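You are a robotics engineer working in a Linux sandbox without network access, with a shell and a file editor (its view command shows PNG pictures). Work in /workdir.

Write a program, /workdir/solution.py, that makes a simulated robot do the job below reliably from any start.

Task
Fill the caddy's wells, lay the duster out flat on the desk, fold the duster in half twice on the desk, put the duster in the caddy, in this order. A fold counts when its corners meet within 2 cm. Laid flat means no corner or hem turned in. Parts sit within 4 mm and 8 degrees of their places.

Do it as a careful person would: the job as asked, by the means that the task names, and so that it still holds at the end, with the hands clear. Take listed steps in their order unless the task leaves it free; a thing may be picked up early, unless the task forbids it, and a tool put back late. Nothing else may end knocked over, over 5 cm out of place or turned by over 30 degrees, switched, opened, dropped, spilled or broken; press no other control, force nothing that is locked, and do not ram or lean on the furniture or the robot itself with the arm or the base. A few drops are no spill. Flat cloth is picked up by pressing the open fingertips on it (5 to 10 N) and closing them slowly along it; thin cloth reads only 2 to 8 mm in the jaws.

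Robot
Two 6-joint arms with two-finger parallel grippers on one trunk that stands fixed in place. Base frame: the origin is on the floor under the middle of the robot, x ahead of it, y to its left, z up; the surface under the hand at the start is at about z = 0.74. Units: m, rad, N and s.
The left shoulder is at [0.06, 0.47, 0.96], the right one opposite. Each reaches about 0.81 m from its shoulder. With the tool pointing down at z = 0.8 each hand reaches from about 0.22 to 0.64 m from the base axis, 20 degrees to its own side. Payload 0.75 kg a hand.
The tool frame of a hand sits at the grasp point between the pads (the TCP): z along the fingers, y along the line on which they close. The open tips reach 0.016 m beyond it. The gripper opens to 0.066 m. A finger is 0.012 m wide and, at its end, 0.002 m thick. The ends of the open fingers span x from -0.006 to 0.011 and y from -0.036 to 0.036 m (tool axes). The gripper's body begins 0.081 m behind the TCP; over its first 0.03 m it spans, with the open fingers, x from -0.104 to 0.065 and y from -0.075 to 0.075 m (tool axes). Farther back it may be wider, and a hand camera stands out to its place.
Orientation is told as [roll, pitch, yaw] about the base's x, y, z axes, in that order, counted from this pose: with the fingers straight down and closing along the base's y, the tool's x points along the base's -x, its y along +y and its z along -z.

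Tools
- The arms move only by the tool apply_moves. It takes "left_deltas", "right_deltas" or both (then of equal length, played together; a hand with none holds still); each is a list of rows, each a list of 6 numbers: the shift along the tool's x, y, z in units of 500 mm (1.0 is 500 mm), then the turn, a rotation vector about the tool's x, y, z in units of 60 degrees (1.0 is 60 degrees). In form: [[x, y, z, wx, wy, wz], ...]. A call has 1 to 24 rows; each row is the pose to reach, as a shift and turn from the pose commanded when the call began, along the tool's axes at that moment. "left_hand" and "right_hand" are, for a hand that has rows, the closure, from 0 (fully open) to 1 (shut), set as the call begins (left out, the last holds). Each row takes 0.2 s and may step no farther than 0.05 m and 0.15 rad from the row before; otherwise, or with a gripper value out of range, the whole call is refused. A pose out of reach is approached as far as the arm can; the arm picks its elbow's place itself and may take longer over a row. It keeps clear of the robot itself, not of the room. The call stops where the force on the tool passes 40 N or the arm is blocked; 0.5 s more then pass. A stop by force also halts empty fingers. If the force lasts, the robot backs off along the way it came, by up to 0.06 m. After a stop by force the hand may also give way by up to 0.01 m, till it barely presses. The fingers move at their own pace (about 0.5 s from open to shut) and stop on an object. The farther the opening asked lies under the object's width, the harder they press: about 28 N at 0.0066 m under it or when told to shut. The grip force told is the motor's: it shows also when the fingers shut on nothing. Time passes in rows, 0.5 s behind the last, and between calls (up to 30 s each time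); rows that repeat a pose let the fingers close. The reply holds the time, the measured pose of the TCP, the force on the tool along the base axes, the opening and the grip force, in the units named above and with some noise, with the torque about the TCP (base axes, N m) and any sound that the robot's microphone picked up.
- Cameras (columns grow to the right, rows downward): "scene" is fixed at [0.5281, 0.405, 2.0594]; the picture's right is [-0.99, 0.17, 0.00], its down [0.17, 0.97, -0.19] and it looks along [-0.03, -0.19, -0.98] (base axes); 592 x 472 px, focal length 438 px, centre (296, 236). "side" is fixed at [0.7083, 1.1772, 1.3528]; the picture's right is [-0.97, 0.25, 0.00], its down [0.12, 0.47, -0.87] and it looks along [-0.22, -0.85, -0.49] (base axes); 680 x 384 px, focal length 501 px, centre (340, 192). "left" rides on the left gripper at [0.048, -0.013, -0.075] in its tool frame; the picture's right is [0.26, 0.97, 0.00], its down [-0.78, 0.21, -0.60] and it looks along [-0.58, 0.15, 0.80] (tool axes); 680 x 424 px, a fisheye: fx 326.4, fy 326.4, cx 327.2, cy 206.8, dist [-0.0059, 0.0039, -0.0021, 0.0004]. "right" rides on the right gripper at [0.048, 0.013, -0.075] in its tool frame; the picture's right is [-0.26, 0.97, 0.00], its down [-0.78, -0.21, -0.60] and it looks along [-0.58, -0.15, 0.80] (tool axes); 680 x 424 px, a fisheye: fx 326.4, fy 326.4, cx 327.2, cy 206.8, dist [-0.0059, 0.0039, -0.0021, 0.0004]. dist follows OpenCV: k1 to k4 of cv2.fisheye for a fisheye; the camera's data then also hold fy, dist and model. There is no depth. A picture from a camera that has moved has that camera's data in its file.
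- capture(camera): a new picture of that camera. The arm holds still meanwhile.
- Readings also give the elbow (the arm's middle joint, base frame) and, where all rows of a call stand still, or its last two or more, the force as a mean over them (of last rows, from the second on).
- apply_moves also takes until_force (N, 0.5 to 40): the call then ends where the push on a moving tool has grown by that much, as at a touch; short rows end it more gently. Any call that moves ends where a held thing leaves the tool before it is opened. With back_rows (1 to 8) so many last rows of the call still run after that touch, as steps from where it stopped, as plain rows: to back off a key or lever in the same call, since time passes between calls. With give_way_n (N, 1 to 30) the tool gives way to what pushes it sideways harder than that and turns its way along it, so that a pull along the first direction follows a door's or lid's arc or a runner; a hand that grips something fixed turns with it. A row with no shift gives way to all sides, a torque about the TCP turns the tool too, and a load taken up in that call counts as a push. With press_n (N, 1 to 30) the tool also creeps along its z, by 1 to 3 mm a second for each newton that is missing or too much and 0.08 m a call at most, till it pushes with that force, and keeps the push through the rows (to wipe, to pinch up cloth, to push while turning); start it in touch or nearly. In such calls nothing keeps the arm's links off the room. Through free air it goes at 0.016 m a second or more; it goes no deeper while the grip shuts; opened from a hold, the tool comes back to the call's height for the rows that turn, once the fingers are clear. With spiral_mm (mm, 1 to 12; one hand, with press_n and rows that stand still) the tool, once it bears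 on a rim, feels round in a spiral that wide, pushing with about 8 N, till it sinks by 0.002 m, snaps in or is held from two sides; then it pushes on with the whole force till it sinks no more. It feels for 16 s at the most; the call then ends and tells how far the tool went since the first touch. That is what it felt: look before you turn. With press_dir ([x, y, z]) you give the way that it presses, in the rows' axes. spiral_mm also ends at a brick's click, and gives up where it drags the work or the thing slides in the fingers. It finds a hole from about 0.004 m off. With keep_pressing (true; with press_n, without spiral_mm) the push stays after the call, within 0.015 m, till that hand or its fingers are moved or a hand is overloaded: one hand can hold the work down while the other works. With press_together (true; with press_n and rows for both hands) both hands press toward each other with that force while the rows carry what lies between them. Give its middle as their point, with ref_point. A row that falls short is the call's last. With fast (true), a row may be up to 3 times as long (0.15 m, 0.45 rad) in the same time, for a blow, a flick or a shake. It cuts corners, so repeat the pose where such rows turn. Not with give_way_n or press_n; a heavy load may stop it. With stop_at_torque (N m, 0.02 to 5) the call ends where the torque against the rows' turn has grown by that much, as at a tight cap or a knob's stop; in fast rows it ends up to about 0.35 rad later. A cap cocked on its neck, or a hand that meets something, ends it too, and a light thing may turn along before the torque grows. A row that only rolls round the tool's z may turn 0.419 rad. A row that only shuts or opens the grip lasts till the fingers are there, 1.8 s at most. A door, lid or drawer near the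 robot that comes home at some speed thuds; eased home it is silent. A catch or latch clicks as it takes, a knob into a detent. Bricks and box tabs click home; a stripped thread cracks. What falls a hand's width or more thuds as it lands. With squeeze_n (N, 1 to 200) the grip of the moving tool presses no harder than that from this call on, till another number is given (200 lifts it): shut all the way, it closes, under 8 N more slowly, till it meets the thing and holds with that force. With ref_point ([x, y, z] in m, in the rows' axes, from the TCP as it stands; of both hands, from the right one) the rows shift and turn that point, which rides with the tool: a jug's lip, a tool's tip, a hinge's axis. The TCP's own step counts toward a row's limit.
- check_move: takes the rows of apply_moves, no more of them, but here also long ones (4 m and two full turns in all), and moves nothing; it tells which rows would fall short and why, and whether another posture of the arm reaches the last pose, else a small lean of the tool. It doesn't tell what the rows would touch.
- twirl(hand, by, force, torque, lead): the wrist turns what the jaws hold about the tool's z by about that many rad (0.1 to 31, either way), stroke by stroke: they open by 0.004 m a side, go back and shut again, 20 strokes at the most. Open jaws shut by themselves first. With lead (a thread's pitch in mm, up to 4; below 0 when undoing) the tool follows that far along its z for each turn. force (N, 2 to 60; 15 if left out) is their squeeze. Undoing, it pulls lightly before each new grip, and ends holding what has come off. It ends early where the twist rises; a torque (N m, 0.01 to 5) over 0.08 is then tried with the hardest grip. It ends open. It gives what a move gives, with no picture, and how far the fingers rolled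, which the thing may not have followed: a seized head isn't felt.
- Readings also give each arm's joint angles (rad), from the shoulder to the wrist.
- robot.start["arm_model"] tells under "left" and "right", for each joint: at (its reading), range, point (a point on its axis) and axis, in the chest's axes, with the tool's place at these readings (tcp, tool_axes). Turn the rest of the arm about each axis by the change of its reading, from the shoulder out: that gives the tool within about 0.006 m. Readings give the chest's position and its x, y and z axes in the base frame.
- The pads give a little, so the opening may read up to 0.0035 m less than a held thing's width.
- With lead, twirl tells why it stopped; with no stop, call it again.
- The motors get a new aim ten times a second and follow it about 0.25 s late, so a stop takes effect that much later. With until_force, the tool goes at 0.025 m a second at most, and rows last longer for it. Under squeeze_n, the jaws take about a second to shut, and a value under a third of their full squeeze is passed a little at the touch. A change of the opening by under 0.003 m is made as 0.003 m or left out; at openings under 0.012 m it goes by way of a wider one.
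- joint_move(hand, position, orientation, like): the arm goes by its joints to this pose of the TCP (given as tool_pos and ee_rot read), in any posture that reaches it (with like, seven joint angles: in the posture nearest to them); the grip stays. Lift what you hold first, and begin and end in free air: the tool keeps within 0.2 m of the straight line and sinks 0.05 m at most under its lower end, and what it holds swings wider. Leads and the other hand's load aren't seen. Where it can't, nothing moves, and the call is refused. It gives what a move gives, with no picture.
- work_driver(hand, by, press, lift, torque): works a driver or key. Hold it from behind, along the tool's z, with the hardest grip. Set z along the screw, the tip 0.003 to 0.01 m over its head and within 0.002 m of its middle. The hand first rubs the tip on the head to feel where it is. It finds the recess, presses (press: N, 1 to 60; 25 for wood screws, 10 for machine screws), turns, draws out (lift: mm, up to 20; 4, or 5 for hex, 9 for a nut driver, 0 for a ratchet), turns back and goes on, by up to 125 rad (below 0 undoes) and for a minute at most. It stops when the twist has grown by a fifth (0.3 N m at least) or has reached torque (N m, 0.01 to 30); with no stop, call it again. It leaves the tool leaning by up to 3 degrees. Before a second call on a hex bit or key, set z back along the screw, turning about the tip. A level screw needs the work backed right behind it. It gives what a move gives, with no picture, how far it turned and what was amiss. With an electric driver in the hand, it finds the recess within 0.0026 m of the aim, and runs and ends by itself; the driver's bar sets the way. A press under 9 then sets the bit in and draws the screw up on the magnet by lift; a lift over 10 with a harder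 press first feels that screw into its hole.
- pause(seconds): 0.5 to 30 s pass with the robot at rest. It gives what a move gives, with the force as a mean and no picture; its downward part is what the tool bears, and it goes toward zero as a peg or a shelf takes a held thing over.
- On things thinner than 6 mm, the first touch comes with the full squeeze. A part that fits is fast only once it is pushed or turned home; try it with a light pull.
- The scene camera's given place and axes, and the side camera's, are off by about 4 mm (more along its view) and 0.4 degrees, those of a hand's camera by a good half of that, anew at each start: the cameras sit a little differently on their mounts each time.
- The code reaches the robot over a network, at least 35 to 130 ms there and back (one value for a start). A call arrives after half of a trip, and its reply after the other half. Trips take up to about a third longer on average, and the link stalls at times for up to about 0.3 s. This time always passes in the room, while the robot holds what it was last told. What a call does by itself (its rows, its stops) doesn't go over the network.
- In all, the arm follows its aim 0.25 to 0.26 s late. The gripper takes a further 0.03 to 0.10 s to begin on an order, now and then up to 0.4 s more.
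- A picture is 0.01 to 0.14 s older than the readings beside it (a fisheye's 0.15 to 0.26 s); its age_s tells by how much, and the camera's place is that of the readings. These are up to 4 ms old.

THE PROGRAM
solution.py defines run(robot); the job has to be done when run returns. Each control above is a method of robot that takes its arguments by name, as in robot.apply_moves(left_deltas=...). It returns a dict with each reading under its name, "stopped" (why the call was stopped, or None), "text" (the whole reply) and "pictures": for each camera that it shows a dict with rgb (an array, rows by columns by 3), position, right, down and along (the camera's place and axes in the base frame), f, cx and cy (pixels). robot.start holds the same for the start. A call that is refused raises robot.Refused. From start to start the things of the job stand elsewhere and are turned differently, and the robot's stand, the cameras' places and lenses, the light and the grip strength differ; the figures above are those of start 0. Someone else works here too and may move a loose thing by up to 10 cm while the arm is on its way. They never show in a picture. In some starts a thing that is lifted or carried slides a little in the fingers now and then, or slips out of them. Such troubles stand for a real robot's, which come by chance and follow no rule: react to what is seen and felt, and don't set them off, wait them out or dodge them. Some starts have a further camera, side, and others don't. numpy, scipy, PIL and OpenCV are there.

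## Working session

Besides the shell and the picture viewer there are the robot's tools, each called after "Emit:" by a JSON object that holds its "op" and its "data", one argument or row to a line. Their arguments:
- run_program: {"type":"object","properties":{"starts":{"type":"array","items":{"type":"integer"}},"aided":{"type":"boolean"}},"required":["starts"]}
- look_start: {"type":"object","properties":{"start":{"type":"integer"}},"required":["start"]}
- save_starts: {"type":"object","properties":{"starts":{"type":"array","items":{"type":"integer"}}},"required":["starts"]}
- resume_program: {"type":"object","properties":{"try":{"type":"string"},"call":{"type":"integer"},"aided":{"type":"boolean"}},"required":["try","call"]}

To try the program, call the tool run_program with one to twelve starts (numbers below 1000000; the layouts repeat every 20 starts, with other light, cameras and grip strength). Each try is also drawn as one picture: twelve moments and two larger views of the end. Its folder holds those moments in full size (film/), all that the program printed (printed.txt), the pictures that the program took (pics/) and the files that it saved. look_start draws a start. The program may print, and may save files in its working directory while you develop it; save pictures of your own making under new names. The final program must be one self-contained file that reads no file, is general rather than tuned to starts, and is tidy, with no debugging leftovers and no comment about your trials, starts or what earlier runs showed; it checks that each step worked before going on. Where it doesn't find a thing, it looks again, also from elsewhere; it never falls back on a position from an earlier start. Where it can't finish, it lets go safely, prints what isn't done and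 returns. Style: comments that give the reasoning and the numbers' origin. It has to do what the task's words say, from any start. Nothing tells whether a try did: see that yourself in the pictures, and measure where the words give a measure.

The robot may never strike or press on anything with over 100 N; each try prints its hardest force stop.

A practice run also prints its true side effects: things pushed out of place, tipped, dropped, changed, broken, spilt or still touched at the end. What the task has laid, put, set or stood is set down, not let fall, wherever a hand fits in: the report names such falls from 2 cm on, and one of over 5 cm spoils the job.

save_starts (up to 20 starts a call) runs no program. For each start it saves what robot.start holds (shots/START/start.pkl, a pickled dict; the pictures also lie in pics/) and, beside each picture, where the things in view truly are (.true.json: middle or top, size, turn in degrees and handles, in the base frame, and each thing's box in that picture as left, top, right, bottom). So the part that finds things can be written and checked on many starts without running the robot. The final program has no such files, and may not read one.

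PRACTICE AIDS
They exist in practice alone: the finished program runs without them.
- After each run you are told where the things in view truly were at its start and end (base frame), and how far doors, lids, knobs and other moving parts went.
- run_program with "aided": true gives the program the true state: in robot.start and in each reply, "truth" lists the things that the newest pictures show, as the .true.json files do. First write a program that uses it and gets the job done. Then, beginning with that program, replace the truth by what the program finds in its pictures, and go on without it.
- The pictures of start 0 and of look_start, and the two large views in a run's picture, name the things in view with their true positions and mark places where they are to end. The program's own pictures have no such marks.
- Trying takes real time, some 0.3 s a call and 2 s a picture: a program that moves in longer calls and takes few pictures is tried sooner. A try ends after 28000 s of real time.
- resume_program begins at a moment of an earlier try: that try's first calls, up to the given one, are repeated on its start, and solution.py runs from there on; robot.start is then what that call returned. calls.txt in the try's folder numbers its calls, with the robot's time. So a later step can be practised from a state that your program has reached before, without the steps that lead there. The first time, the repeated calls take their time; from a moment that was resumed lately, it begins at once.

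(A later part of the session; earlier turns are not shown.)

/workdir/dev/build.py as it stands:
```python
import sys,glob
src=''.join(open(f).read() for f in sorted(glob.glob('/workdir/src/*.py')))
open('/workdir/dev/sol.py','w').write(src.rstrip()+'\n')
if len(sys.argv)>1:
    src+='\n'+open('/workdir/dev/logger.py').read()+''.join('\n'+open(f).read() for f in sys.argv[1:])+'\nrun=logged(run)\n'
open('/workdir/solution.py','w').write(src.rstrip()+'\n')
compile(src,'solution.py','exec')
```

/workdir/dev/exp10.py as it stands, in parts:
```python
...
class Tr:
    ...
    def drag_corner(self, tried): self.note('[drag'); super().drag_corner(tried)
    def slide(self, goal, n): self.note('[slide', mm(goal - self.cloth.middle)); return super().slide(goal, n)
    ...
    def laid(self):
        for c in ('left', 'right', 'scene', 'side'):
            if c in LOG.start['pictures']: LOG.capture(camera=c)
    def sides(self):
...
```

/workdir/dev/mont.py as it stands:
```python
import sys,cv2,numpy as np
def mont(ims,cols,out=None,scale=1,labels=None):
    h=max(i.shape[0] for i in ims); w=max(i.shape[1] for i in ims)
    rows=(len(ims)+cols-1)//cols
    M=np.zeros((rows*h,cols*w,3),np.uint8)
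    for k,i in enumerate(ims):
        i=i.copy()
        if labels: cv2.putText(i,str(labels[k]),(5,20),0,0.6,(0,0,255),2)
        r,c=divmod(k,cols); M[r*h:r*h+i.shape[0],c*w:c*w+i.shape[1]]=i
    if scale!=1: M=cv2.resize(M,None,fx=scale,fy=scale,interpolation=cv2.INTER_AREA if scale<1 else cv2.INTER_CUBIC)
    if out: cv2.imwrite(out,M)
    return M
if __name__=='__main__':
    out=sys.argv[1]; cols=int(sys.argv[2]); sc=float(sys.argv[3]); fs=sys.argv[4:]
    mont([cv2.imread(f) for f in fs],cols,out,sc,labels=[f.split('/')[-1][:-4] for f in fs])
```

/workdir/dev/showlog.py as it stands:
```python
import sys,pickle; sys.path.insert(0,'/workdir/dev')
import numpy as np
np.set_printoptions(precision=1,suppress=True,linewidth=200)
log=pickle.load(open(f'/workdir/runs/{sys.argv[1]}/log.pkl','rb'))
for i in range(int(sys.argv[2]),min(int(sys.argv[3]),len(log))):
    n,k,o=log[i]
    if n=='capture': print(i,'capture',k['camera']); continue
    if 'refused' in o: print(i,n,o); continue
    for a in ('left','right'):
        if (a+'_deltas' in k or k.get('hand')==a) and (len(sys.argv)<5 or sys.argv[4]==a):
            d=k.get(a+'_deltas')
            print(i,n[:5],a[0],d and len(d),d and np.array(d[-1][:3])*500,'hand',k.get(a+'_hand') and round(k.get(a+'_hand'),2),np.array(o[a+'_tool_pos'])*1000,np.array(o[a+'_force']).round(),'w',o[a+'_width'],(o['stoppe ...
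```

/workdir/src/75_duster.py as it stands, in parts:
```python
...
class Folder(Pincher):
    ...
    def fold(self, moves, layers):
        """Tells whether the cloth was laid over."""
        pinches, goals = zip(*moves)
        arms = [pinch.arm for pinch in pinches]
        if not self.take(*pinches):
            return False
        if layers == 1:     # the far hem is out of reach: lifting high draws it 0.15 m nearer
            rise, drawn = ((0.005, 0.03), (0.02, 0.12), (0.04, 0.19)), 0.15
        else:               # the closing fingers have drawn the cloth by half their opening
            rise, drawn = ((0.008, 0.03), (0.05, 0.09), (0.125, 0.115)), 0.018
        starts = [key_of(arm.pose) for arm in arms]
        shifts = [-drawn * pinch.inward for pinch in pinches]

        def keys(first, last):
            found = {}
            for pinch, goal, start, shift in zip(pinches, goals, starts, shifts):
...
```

Emit:
{"op": "resume_program", "data": {
  "try": "014_start77",
  "call": 83,
  "aided": true
}}

```text
start 77: the program ran to its end; ended at 232 s after 108 calls; force stops 0; side effects: none; picture: runs/016_start77/film.png
truly, at the start (base frame, m): caddy middle [0.672, -0.3, 0.76], turned -30.0 degrees; polish bottle middle [0.451, -0.355, 0.797], turned 84.0 degrees; pot brush middle [0.386, -0.222, 0.776], turned 171.0 degrees; pumice block middle [0.361, -0.353, 0.775], turned 14.0 degrees; dry sponge middle [0.325, -0.127, 0.782], turned -92.0 degrees; duster middle [0.38, 0.298, 0.762], its own corners [[0.5, 0.239, 0.757], [0.471, 0.332, 0.743], [0.297, 0.296, 0.744], [0.324, 0.173, 0.757]], 28% lying open; desk top [0.549, 0.04, 0.74], turned 90.0 degrees; caddy top [0.655, -0.329, 0.745], turned -30.0 degrees
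truly, at the end (base frame, m): caddy middle [0.672, -0.3, 0.76], turned -30.0 degrees; polish bottle middle [0.451, -0.355, 0.797], turned 84.0 degrees; pot brush middle [0.386, -0.222, 0.776], turned 171.0 degrees; pumice block middle [0.361, -0.353, 0.775], turned 14.0 degrees; dry sponge middle [0.325, -0.127, 0.782], turned -92.0 degrees; duster middle [0.681, -0.318, 0.765], its own corners [[0.704, -0.394, 0.786], [0.641, -0.379, 0.79], [0.65, -0.373, 0.778], [0.698, -0.415, 0.767]], 27% lying open; desk top [0.549, 0.04, 0.74], turned 90.0 degrees; caddy top [0.655, -0.329, 0.745], turned -30.0 degrees
 36   154s flat at (319,-39) 1.00] [slide (40,-7) 1.00]
 61   182s fold1 (-65,0,5) (-68,-11,16) (184,313,187,312)  r0/w3.8 l0/w3.2 sh None sh None
 81   204s fold2 (-65,-1,5) (-64,-14,15) (-13,34,8) (183,152,187,157)  l0/w9.4 sh (6,-11)
105   232s stow True (-48,42,11) (-57,36,23) (6,21,19) top 0.81  r5/w8.4
```

```bash
cd /workdir && ls runs/016_start77/pics/*.png | tail -29 | xargs -n1 basename | tr '\n' ' '; python3 dev/showlog.py 016_start77 44 58 | cut -c1-150; python3 dev/mont.py a.png 3 0.7 $(ls runs/016_start77/pics/*.png | tail -26 | sed -n '2p;3p;4p;5p;7p;8p;10p;11p;16p;18p;22p;24p')
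```

```text
135_left.png 137_scene.png 145_scene.png 149_right.png 152_left.png 158_right.png 159_left.png 161_left.png 163_right.png 164_scene.png 165_side.png 173_scene.png 177_left.png 184_left.png 186_left.png 187_right.png 188_scene.png 189_side.png 194_scene.png 198_right.png 206_left.png 207_right.png 208_scene.png 209_side.png 211_left.png 212_right.png 213_scene.png 214_side.png 219_scene.png 44 apply l 3 [-10.1   6.1  42.7] hand None [302.  250.9 777. ] [-6.  5.  5.] w 0.039  
44 apply r 3 [ 3.5 -7.6 46.1] hand None [324.7 -31.4 779. ] [0. 4. 4.] w 0.0384  
45 apply l 4 [ 5.6 -8.1 21.4] hand None [301.6 252.4 757.8] [ 1. -0. 10.] w 0.0392  
45 apply r 4 [-0.3  1.3 23.9] hand None [325.3 -30.8 757.6] [ 0.  1. 11.] w 0.0384  
46 apply l 3 [0. 0. 0.] hand 1.0 [302.4 251.6 757.8] [ 4. -3. 10.] w 0.0032  
46 apply r 3 [0. 0. 0.] hand 1.0 [327.9 -31.3 758. ] [-0. -2. 10.] w 0.0038  
47 apply l 14 [  5.2  70.3 -77.2] hand None [359.1 259.5 841.3] [ 3. -2.  5.] w 0.0032  
47 apply r 14 [-11.8 -63.6 -88.6] hand None [381.6 -21.3 848. ] [2. 3. 4.] w 0.0032  
48 capture right
49 capture left
50 apply l 9 [-3.3 67.8 81.2] hand None [427.3 263.4 763.2] [-4. -0.  9.] w 0.0032  
50 apply r 9 [ -9.2 -78.1  51.2] hand None [452.5 -18.5 767.5] [18. 21. -4.] w 0.0032  
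51 capture left
52 capture right
53 capture scene
54 capture side
55 apply l 1 [0. 0. 0.] hand 0.56 [427.3 263.1 763.3] [-1.  0. -0.] w 0.029  
55 apply r 1 [0. 0. 0.] hand 0.56 [452.4 -19.1 767.1] [ 9. 11. -4.] w 0.0292  
56 apply l 4 [  -1.1   22.5 -110.8] hand None [444.1 264.8 852.3] [-2.  0. -6.] w 0.0292  
56 apply r 4 [ -8.9 -15.5 -97.2] hand None [465.6 -18.3 856.4] [-2. -4. -6.] w 0.0292  
57 apply l 4 [   5.2    4.4 -143.5] hand None [446.6 266.4 996.7] [-1. -0. -6.] w 0.0292  
```

View /workdir/a.png

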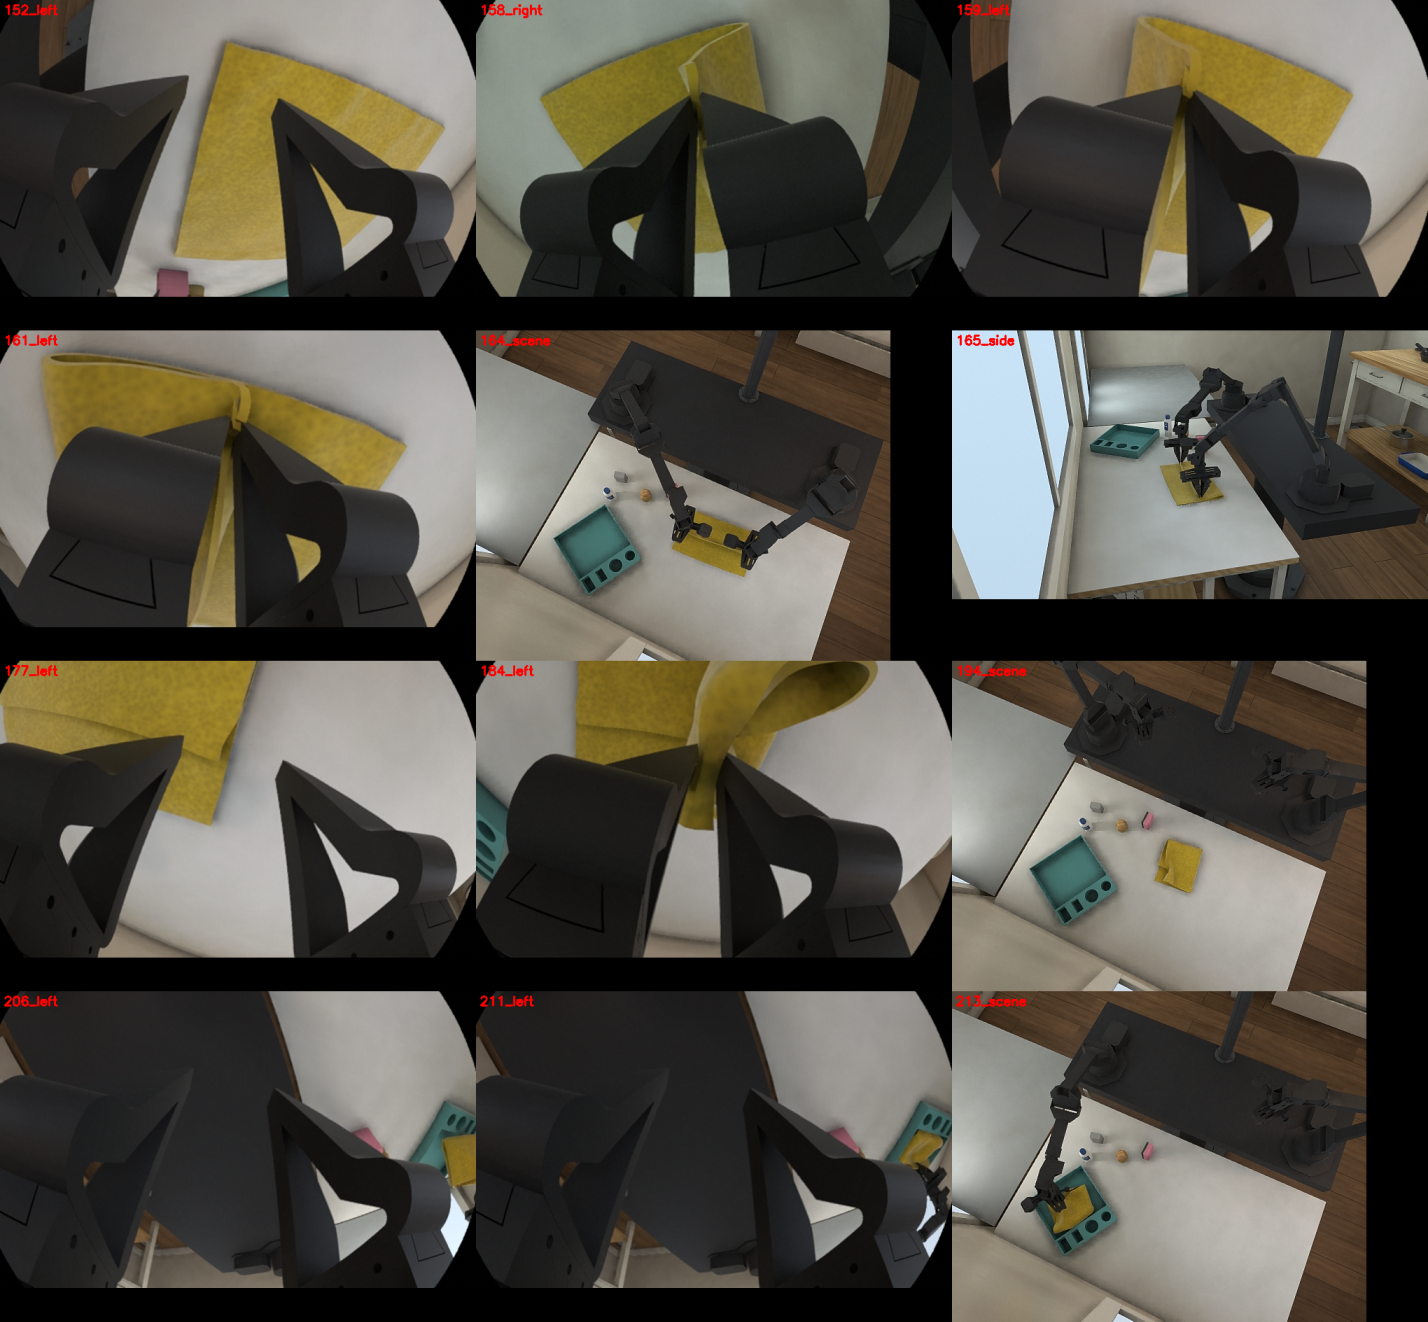

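```bash
cd /workdir && python3 - <<'E'
from dev.ed import *
f='src/75_duster.py'
sub(f,"rise, drawn = ((0.005, 0.03), (0.02, 0.12), (0.04, 0.19)), 0.15","rise, drawn = ((0, 0.03), (0, 0.16), (0, 0.1)), 0.135")
sub(f,"draws it 0.15 m nearer","draws it nearer")
f='dev/exp10.py'
sub(f,"        for c in ('left', 'right', 'scene', 'side'):\n","        for c in ('left', 'right', 'scene'):\n")
E
python3 dev/build.py dev/exp10.py
```

```text
(no output)
```

Emit:
{"op": "run_program", "data": {
  "starts": [60,66,69,71,77,80,86,89],
  "aided": true
}}

```text
start 60: the program ran to its end; ended at 348 s after 236 calls; force stops 0; side effects: none; picture: runs/017_start60/film.png
truly, at the start (base frame, m): caddy middle [0.658, -0.248, 0.76], turned 158.0 degrees; polish bottle middle [0.416, -0.306, 0.797], turned 150.0 degrees; pot brush middle [0.317, -0.331, 0.776], turned -156.0 degrees; pumice block middle [0.409, -0.189, 0.775], turned -67.0 degrees; dry sponge middle [0.377, -0.412, 0.782], turned -104.0 degrees; duster middle [0.425, 0.208, 0.762], its own corners [[0.549, 0.235, 0.761], [0.466, 0.282, 0.743], [0.351, 0.147, 0.744], [0.496, 0.093, 0.743]], 28% lying open; desk top [0.599, 0.09, 0.74], turned 90.0 degrees; caddy top [0.671, -0.216, 0.745], turned 158.0 degrees
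truly, at the end (base frame, m): caddy middle [0.658, -0.248, 0.76], turned 158.0 degrees; polish bottle middle [0.416, -0.306, 0.797], turned 150.0 degrees; pot brush middle [0.317, -0.331, 0.776], turned -156.0 degrees; pumice block middle [0.409, -0.189, 0.775], turned -67.0 degrees; dry sponge middle [0.377, -0.412, 0.782], turned -104.0 degrees; duster middle [0.694, -0.199, 0.762], its own corners [[0.683, -0.303, 0.76], [0.69, -0.283, 0.77], [0.699, -0.297, 0.748], [0.696, -0.31, 0.763]], 25% lying open; desk top [0.599, 0.09, 0.74], turned 90.0 degrees; caddy top [0.671, -0.216, 0.745], turned 158.0 degrees
169   263s flat at (302,-27) 0.28] [drag  l2/w3.8 0.47] [lift  r0/w3.8 l5/w2.7 0.82] [lift  r0/w9.9 l0/w7.6 0.85] [lift  r0/w10.6 l0/w11.0 0.86] [lift  r0/w8.0 l0/w11.8 0.85] [lift  r0/w9.1 l0/w6.1 0.86] [lift  r0/w5.7 l0/w4.9 1.00] [slide (31,8) 1.00]
194   294s fold1 (-2,7,21) (0,1,6) (152,313,150,311)  r0/w4.2 l0/w4.6 sh (45,-3) sh (45,2)
214   318s fold2 (1,7,19) (-12,-4,11) (-20,20,21) (166,163,149,155)  l0/w11.0 sh (-7,-7)
236   348s stow True (-3,-13,15) (-16,-6,12) (-9,14,22) top 0.803  r0/w9.1

start 66: the program ran to its end; ended at 173 s after 133 calls; force stops 0; side effects: none; picture: runs/017_start66/film.png
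truly, at the start (base frame, m): caddy middle [0.623, -0.329, 0.76], turned -35.0 degrees; polish bottle middle [0.379, -0.306, 0.797], turned -153.0 degrees; pot brush middle [0.301, -0.269, 0.776], turned 94.0 degrees; pumice block middle [0.356, -0.467, 0.775], turned 30.0 degrees; dry sponge middle [0.331, -0.196, 0.782], turned -90.0 degrees; duster middle [0.492, 0.225, 0.76], its own corners [[0.621, 0.19, 0.761], [0.573, 0.285, 0.743], [0.414, 0.207, 0.743], [0.491, 0.087, 0.746]], 29% lying open; desk top [0.599, -0.01, 0.74], turned 90.0 degrees; caddy top [0.603, -0.357, 0.745], turned -35.0 degrees
truly, at the end (base frame, m): caddy middle [0.623, -0.329, 0.76], turned -35.0 degrees; polish bottle middle [0.379, -0.306, 0.797], turned -153.0 degrees; pot brush middle [0.301, -0.269, 0.776], turned 94.0 degrees; pumice block middle [0.356, -0.467, 0.775], turned 30.0 degrees; dry sponge middle [0.331, -0.196, 0.782], turned -90.0 degrees; duster middle [0.6, -0.358, 0.762], its own corners [[0.694, -0.379, 0.787], [0.699, -0.315, 0.75], [0.707, -0.374, 0.755], [0.701, -0.366, 0.775]], 28% lying open; desk top [0.599, -0.01, 0.74], turned 90.0 degrees; caddy top [0.603, -0.357, 0.745], turned -35.0 degrees
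 67    87s flat at (319,-24) 0.29] [drag  l4/w4.0 0.62] [lift  r0/w2.6 l28/w2.6 0.99]
 94   124s fold1 (-15,10,11) (-52,1,3) (162,313,175,312)  r0/w4.3 l0/w5.6 sh (45,-7) sh None
112   145s fold2 (-16,11,8) (-32,-6,19) (7,37,1) (166,165,176,151)  l0/w8.6 sh (21,-14)
133   173s stow True (-6,8,20) (-13,-5,32) (-8,59,-5) top 0.792  r8/w9.2

start 69: the program ran to its end; ended at 514 s after 319 calls; force stops 0; side effects: none; picture: runs/017_start69/film.png
truly, at the start (base frame, m): caddy middle [0.653, -0.268, 0.76], turned 165.0 degrees; polish bottle middle [0.432, -0.348, 0.797], turned 115.0 degrees; pot brush middle [0.434, -0.488, 0.776], turned 166.0 degrees; pumice block middle [0.383, -0.275, 0.775], turned 69.0 degrees; dry sponge middle [0.385, -0.127, 0.782], turned 84.0 degrees; duster middle [0.479, 0.211, 0.762], its own corners [[0.598, 0.245, 0.757], [0.526, 0.29, 0.743], [0.4, 0.142, 0.744], [0.565, 0.116, 0.743]], 29% lying open; desk top [0.649, 0.04, 0.74], turned 90.0 degrees; caddy top [0.662, -0.236, 0.745], turned 165.0 degrees
truly, at the end (base frame, m): caddy middle [0.653, -0.268, 0.76], turned 165.0 degrees; polish bottle middle [0.432, -0.348, 0.797], turned 115.0 degrees; pot brush middle [0.434, -0.488, 0.776], turned 166.0 degrees; pumice block middle [0.383, -0.275, 0.775], turned 69.0 degrees; dry sponge middle [0.385, -0.127, 0.782], turned 84.0 degrees; duster middle [0.494, 0.122, 0.745], its own corners [[0.616, 0.282, 0.743], [0.597, -0.035, 0.744], [0.34, -0.034, 0.743], [0.34, 0.278, 0.743]], 91% lying open; desk top [0.649, 0.04, 0.74], turned 90.0 degrees; caddy top [0.662, -0.236, 0.745], turned 165.0 degrees
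319   514s END 0.29] [drag  l0/w3.1 0.46] [lift MISS r0/w26.0 l0/w35.4 0.49] [lift  r0/w3.9 l0/w6.0 0.84] [lift  r0/w4.0 l0/w4.7 0.91] [lift  r0/w4.0 l0/w9.3 0.86] [lift  r0/w4.2 l0/w9.3 0.88] [lift  r0/w4.1 l0/w7.0 0.89] [lift  r0/w3.9 l0/w6.8 0.89] [lift  r0/w4.2 l0/w7.9 0.97] [drag  l0/w2.7 0.93] [drag  l0/w2.9 0.93] [drag  l0/w2.6 0.92] [lift  r28/w3.9 l11/w3.6 0.91] [lift  r0/w3.6 l0/w4.0 0.93] [lift  r0/w5.0 l0/w4.0 0.92] [lift  r0/w4.8 l0/w4.0
<run_path>.Trouble: the duster doesn't lie flat
 [('run', 2160), ('cloth_job', 2150), ('spread', 1979)]

start 71: the program ran to its end; ended at 247 s after 183 calls; force stops 0; side effects: none; picture: runs/017_start71/film.png
truly, at the start (base frame, m): caddy middle [0.577, -0.308, 0.76], turned 28.0 degrees; polish bottle middle [0.288, -0.269, 0.797], turned 147.0 degrees; pot brush middle [0.414, -0.58, 0.776], turned -7.0 degrees; pumice block middle [0.355, -0.372, 0.775], turned -104.0 degrees; dry sponge middle [0.304, -0.118, 0.782], turned 93.0 degrees; duster middle [0.437, 0.124, 0.766], its own corners [[0.548, 0.073, 0.743], [0.5, 0.184, 0.743], [0.372, 0.111, 0.743], [0.437, -0.011, 0.751]], 23% lying open; desk top [0.549, -0.06, 0.74], turned 90.0 degrees; caddy top [0.593, -0.339, 0.745], turned 28.0 degrees
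truly, at the end (base frame, m): caddy middle [0.577, -0.308, 0.76], turned 28.0 degrees; polish bottle middle [0.288, -0.269, 0.797], turned 147.0 degrees; pot brush middle [0.414, -0.58, 0.776], turned -7.0 degrees; pumice block middle [0.355, -0.372, 0.775], turned -104.0 degrees; dry sponge middle [0.304, -0.118, 0.782], turned 93.0 degrees; duster middle [0.602, -0.331, 0.759], its own corners [[0.682, -0.373, 0.788], [0.671, -0.352, 0.781], [0.7, -0.369, 0.748], [0.709, -0.357, 0.764]], 28% lying open; desk top [0.549, -0.06, 0.74], turned 90.0 degrees; caddy top [0.593, -0.339, 0.745], turned 28.0 degrees
118   166s flat at (327,-31) 0.23] [drag MISS l0/w38.9 0.23] [drag  l0/w2.9 0.67] [drag  l0/w4.7 0.89] [lift  r0/w3.2 l31/w2.5 0.98] [slide (18,-13) 1.00] [lift  r0/w5.0 l0/w4.0 1.00]
143   196s fold1 (0,9,21) (1,2,9) (154,316,151,310)  r0/w3.6 l0/w3.6 sh (45,-2) sh (44,1)
161   218s fold2 (8,8,10) (4,-7,19) (-3,18,21) (157,169,149,154)  l0/w10.8 sh (1,-10)
183   247s stow True (9,12,16) (-18,-4,40) (-29,17,33) top 0.795  r2/w8.3

start 77: the program ran to its end; ended at 228 s after 171 calls; force stops 0; side effects: none; picture: runs/017_start77/film.png
truly, at the start (base frame, m): caddy middle [0.672, -0.3, 0.76], turned -30.0 degrees; polish bottle middle [0.451, -0.355, 0.797], turned 84.0 degrees; pot brush middle [0.386, -0.222, 0.776], turned 171.0 degrees; pumice block middle [0.361, -0.353, 0.775], turned 14.0 degrees; dry sponge middle [0.325, -0.127, 0.782], turned -92.0 degrees; duster middle [0.38, 0.298, 0.762], its own corners [[0.5, 0.239, 0.757], [0.471, 0.332, 0.743], [0.297, 0.296, 0.744], [0.324, 0.173, 0.757]], 28% lying open; desk top [0.549, 0.04, 0.74], turned 90.0 degrees; caddy top [0.655, -0.329, 0.745], turned -30.0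 degrees
truly, at the end (base frame, m): caddy middle [0.672, -0.3, 0.76], turned -30.0 degrees; polish bottle middle [0.451, -0.355, 0.797], turned 84.0 degrees; pot brush middle [0.386, -0.222, 0.776], turned 171.0 degrees; pumice block middle [0.361, -0.353, 0.775], turned 14.0 degrees; dry sponge middle [0.325, -0.127, 0.782], turned -92.0 degrees; duster middle [0.671, -0.324, 0.761], its own corners [[0.689, -0.421, 0.767], [0.662, -0.412, 0.778], [0.662, -0.413, 0.772], [0.681, -0.43, 0.752]], 28% lying open; desk top [0.549, 0.04, 0.74], turned 90.0 degrees; caddy top [0.655, -0.329, 0.745], turned -30.0 degrees
102   146s flat at (313,-28) 0.28] [drag  l0/w5.2 0.51] [lift  r0/w4.8 l0/w4.2 0.72] [lift  r0/w4.2 l8/w3.0 0.98] [lift  r0/w2.8 l0/w4.2 0.99]
128   176s fold1 (-44,4,12) (-24,-10,22) (175,313,160,311)  r0/w2.6 l0/w4.0 sh None sh (45,12)
147   198s fold2 (-44,2,3) (-38,3,7) (-15,14,5) (169,157,169,155)  l0/w4.8 sh (-10,-12)
171   228s stow True (-19,17,20) (-19,18,26) (8,9,15) top 0.789  r8/w8.4

start 80: the program ran to its end; ended at 566 s after 343 calls; force stops 0; side effects: none; picture: runs/017_start80/film.png
truly, at the start (base frame, m): caddy middle [0.658, -0.248, 0.76], turned 158.0 degrees; polish bottle middle [0.415, -0.307, 0.797], turned 150.0 degrees; pot brush middle [0.317, -0.331, 0.776], turned -156.0 degrees; pumice block middle [0.409, -0.189, 0.775], turned -67.0 degrees; dry sponge middle [0.377, -0.412, 0.782], turned -104.0 degrees; duster middle [0.425, 0.207, 0.762], its own corners [[0.549, 0.235, 0.761], [0.466, 0.282, 0.743], [0.351, 0.147, 0.744], [0.496, 0.093, 0.743]], 28% lying open; desk top [0.599, 0.09, 0.74], turned 90.0 degrees; caddy top [0.671, -0.217, 0.745], turned 158.0 degrees
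truly, at the end (base frame, m): caddy middle [0.658, -0.248, 0.76], turned 158.0 degrees; polish bottle middle [0.415, -0.307, 0.797], turned 150.0 degrees; pot brush middle [0.317, -0.331, 0.776], turned -156.0 degrees; pumice block middle [0.409, -0.189, 0.775], turned -67.0 degrees; dry sponge middle [0.377, -0.412, 0.782], turned -104.0 degrees; duster middle [0.429, 0.118, 0.745], its own corners [[0.366, 0.284, 0.749], [0.579, 0.267, 0.755], [0.56, -0.05, 0.743], [0.368, -0.029, 0.756]], 81% lying open; desk top [0.599, 0.09, 0.74], turned 90.0 degrees; caddy top [0.671, -0.217, 0.745], turned 158.0 degrees
343   566s END 0.28] [drag  l0/w4.0 0.59] [drag  l0/w3.2 0.73] [lift  r0/w2.9 l10/w4.0 0.80] [lift  r0/w7.9 l0/w5.8 0.82] [lift  r0/w7.2 l0/w4.7 0.81] [lift  r0/w7.6 l0/w5.0 0.81] [lift  r0/w7.2 l0/w7.6 0.82] [lift  r0/w6.8 l0/w8.6 0.82] [lift  r0/w5.8 l0/w4.7 0.82] [lift  r0/w5.0 l0/w8.6 0.81] [lift  r0/w5.0 l0/w5.8 0.81] [lift  r0/w5.0 l0/w5.0 0.83] [lift  r0/w5.0 l0/w9.4 0.82] [lift  r0/w5.0 l0/w5.0 0.82] [lift  r0/w5.8 l0/w5.0 0.81] [lift  r0/w7.2 l0/w4.7
<run_path>.Trouble: the duster doesn't lie flat
 [('run', 2160), ('cloth_job', 2150), ('spread', 1979)]

start 86: the program ran to its end; ended at 504 s after 321 calls; force stops 0; side effects: none; picture: runs/017_start86/film.png
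truly, at the start (base frame, m): caddy middle [0.623, -0.329, 0.76], turned -35.0 degrees; polish bottle middle [0.379, -0.306, 0.797], turned -153.0 degrees; pot brush middle [0.301, -0.269, 0.776], turned 94.0 degrees; pumice block middle [0.356, -0.467, 0.775], turned 30.0 degrees; dry sponge middle [0.331, -0.196, 0.782], turned -90.0 degrees; duster middle [0.492, 0.225, 0.76], its own corners [[0.621, 0.19, 0.761], [0.573, 0.285, 0.743], [0.414, 0.207, 0.743], [0.491, 0.087, 0.746]], 29% lying open; desk top [0.599, -0.01, 0.74], turned 90.0 degrees; caddy top [0.603, -0.357, 0.745], turned -35.0 degrees
truly, at the end (base frame, m): caddy middle [0.623, -0.329, 0.76], turned -35.0 degrees; polish bottle middle [0.379, -0.306, 0.797], turned -153.0 degrees; pot brush middle [0.301, -0.269, 0.776], turned 94.0 degrees; pumice block middle [0.356, -0.467, 0.775], turned 30.0 degrees; dry sponge middle [0.331, -0.196, 0.782], turned -90.0 degrees; duster middle [0.435, 0.128, 0.745], its own corners [[0.376, 0.278, 0.753], [0.575, 0.29, 0.749], [0.585, -0.026, 0.743], [0.345, -0.03, 0.762]], 84% lying open; desk top [0.599, -0.01, 0.74], turned 90.0 degrees; caddy top [0.603, -0.357, 0.745], turned -35.0 degrees
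321   504s END 0.29] [drag  l10/w3.1 0.69] [drag  l0/w3.9 0.82] [drag  l0/w2.9 0.89] [drag  l0/w3.4 0.89] [lift  r37/w3.6 l5/w3.1 0.83] [lift  r0/w6.5 l0/w6.5 0.83] [lift  r0/w5.5 l0/w8.3 0.82] [lift  r0/w7.8 l0/w8.1 0.83] [lift  r0/w9.9 l0/w7.8 0.82] [lift  r0/w7.0 l0/w8.1 0.83] [lift  r0/w10.4 l0/w6.8 0.83] [lift  r0/w9.1 l0/w6.5 0.82] [lift  r0/w9.9 l0/w8.6 0.82] [lift  r0/w10.9 l0/w7.8 0.83] [lift  r0/w5.7 l0/w9.1 0.83] [lift  r0/w7.3 l0/w7.8
<run_path>.Trouble: the duster doesn't lie flat
 [('run', 2160), ('cloth_job', 2150), ('spread', 1979)]

start 89: the program ran to its end; ended at 651 s after 411 calls; force stops 0; side effects: none; picture: runs/017_start89/film.png
truly, at the start (base frame, m): caddy middle [0.653, -0.268, 0.76], turned 165.0 degrees; polish bottle middle [0.432, -0.348, 0.797], turned 115.0 degrees; pot brush middle [0.434, -0.488, 0.776], turned 166.0 degrees; pumice block middle [0.383, -0.275, 0.775], turned 69.0 degrees; dry sponge middle [0.385, -0.127, 0.782], turned 84.0 degrees; duster middle [0.479, 0.211, 0.762], its own corners [[0.598, 0.245, 0.757], [0.526, 0.29, 0.743], [0.4, 0.142, 0.744], [0.565, 0.116, 0.743]], 29% lying open; desk top [0.649, 0.04, 0.74], turned 90.0 degrees; caddy top [0.662, -0.236, 0.745], turned 165.0 degrees
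truly, at the end (base frame, m): caddy middle [0.653, -0.268, 0.76], turned 165.0 degrees; polish bottle middle [0.432, -0.348, 0.797], turned 115.0 degrees; pot brush middle [0.434, -0.488, 0.776], turned 166.0 degrees; pumice block middle [0.383, -0.275, 0.775], turned 69.0 degrees; dry sponge middle [0.385, -0.127, 0.782], turned 84.0 degrees; duster middle [0.694, -0.236, 0.759], its own corners [[0.711, -0.328, 0.768], [0.712, -0.341, 0.755], [0.719, -0.332, 0.752], [0.745, -0.328, 0.748]], 27% lying open; desk top [0.649, 0.04, 0.74], turned 90.0 degrees; caddy top [0.662, -0.236, 0.745], turned 165.0 degrees
344   560s flat at (333,-32) 0.29] [drag  l0/w2.6 0.47] [lift  r0/w4.0 l0/w5.8 0.86] [lift  r0/w4.1 l0/w4.6 0.96] [lift  r0/w4.3 l0/w4.0 0.95] [lift  r0/w3.9 l0/w4.1 0.92] [lift  r0/w3.9 l0/w4.2 0.92] [lift  r0/w3.9 l0/w3.0 0.96] [lift  r0/w4.0 l0/w3.0 0.90] [lift  r0/w3.9 l0/w2.7 0.91] [lift  r0/w3.9 l0/w2.9 0.91] [lift  r0/w3.9 l0/w2.7 0.97] [lift  r0/w3.9 l0/w2.9 0.92] [lift fz [15, 6]  r0/w3.9 l0/w2.7 0.90] [lift  r0/w4.2 l0/w2.7 0.92] [lift  r0/w3.9 l0/w5.8 1.00]
370   595s fold1 (4,2,18) (3,-10,18) (153,315,152,311)  r0/w3.9 l0/w5.2 sh (43,-10) sh (45,-11)
390   622s fold2 (8,1,4) (15,-6,2) (10,6,19) (165,165,155,155)  l0/w3.5 sh (5,-14)
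411   651s stow True (-26,-4,4) (-33,-13,7) (-34,0,20) top 0.789  r2/w13.2
```

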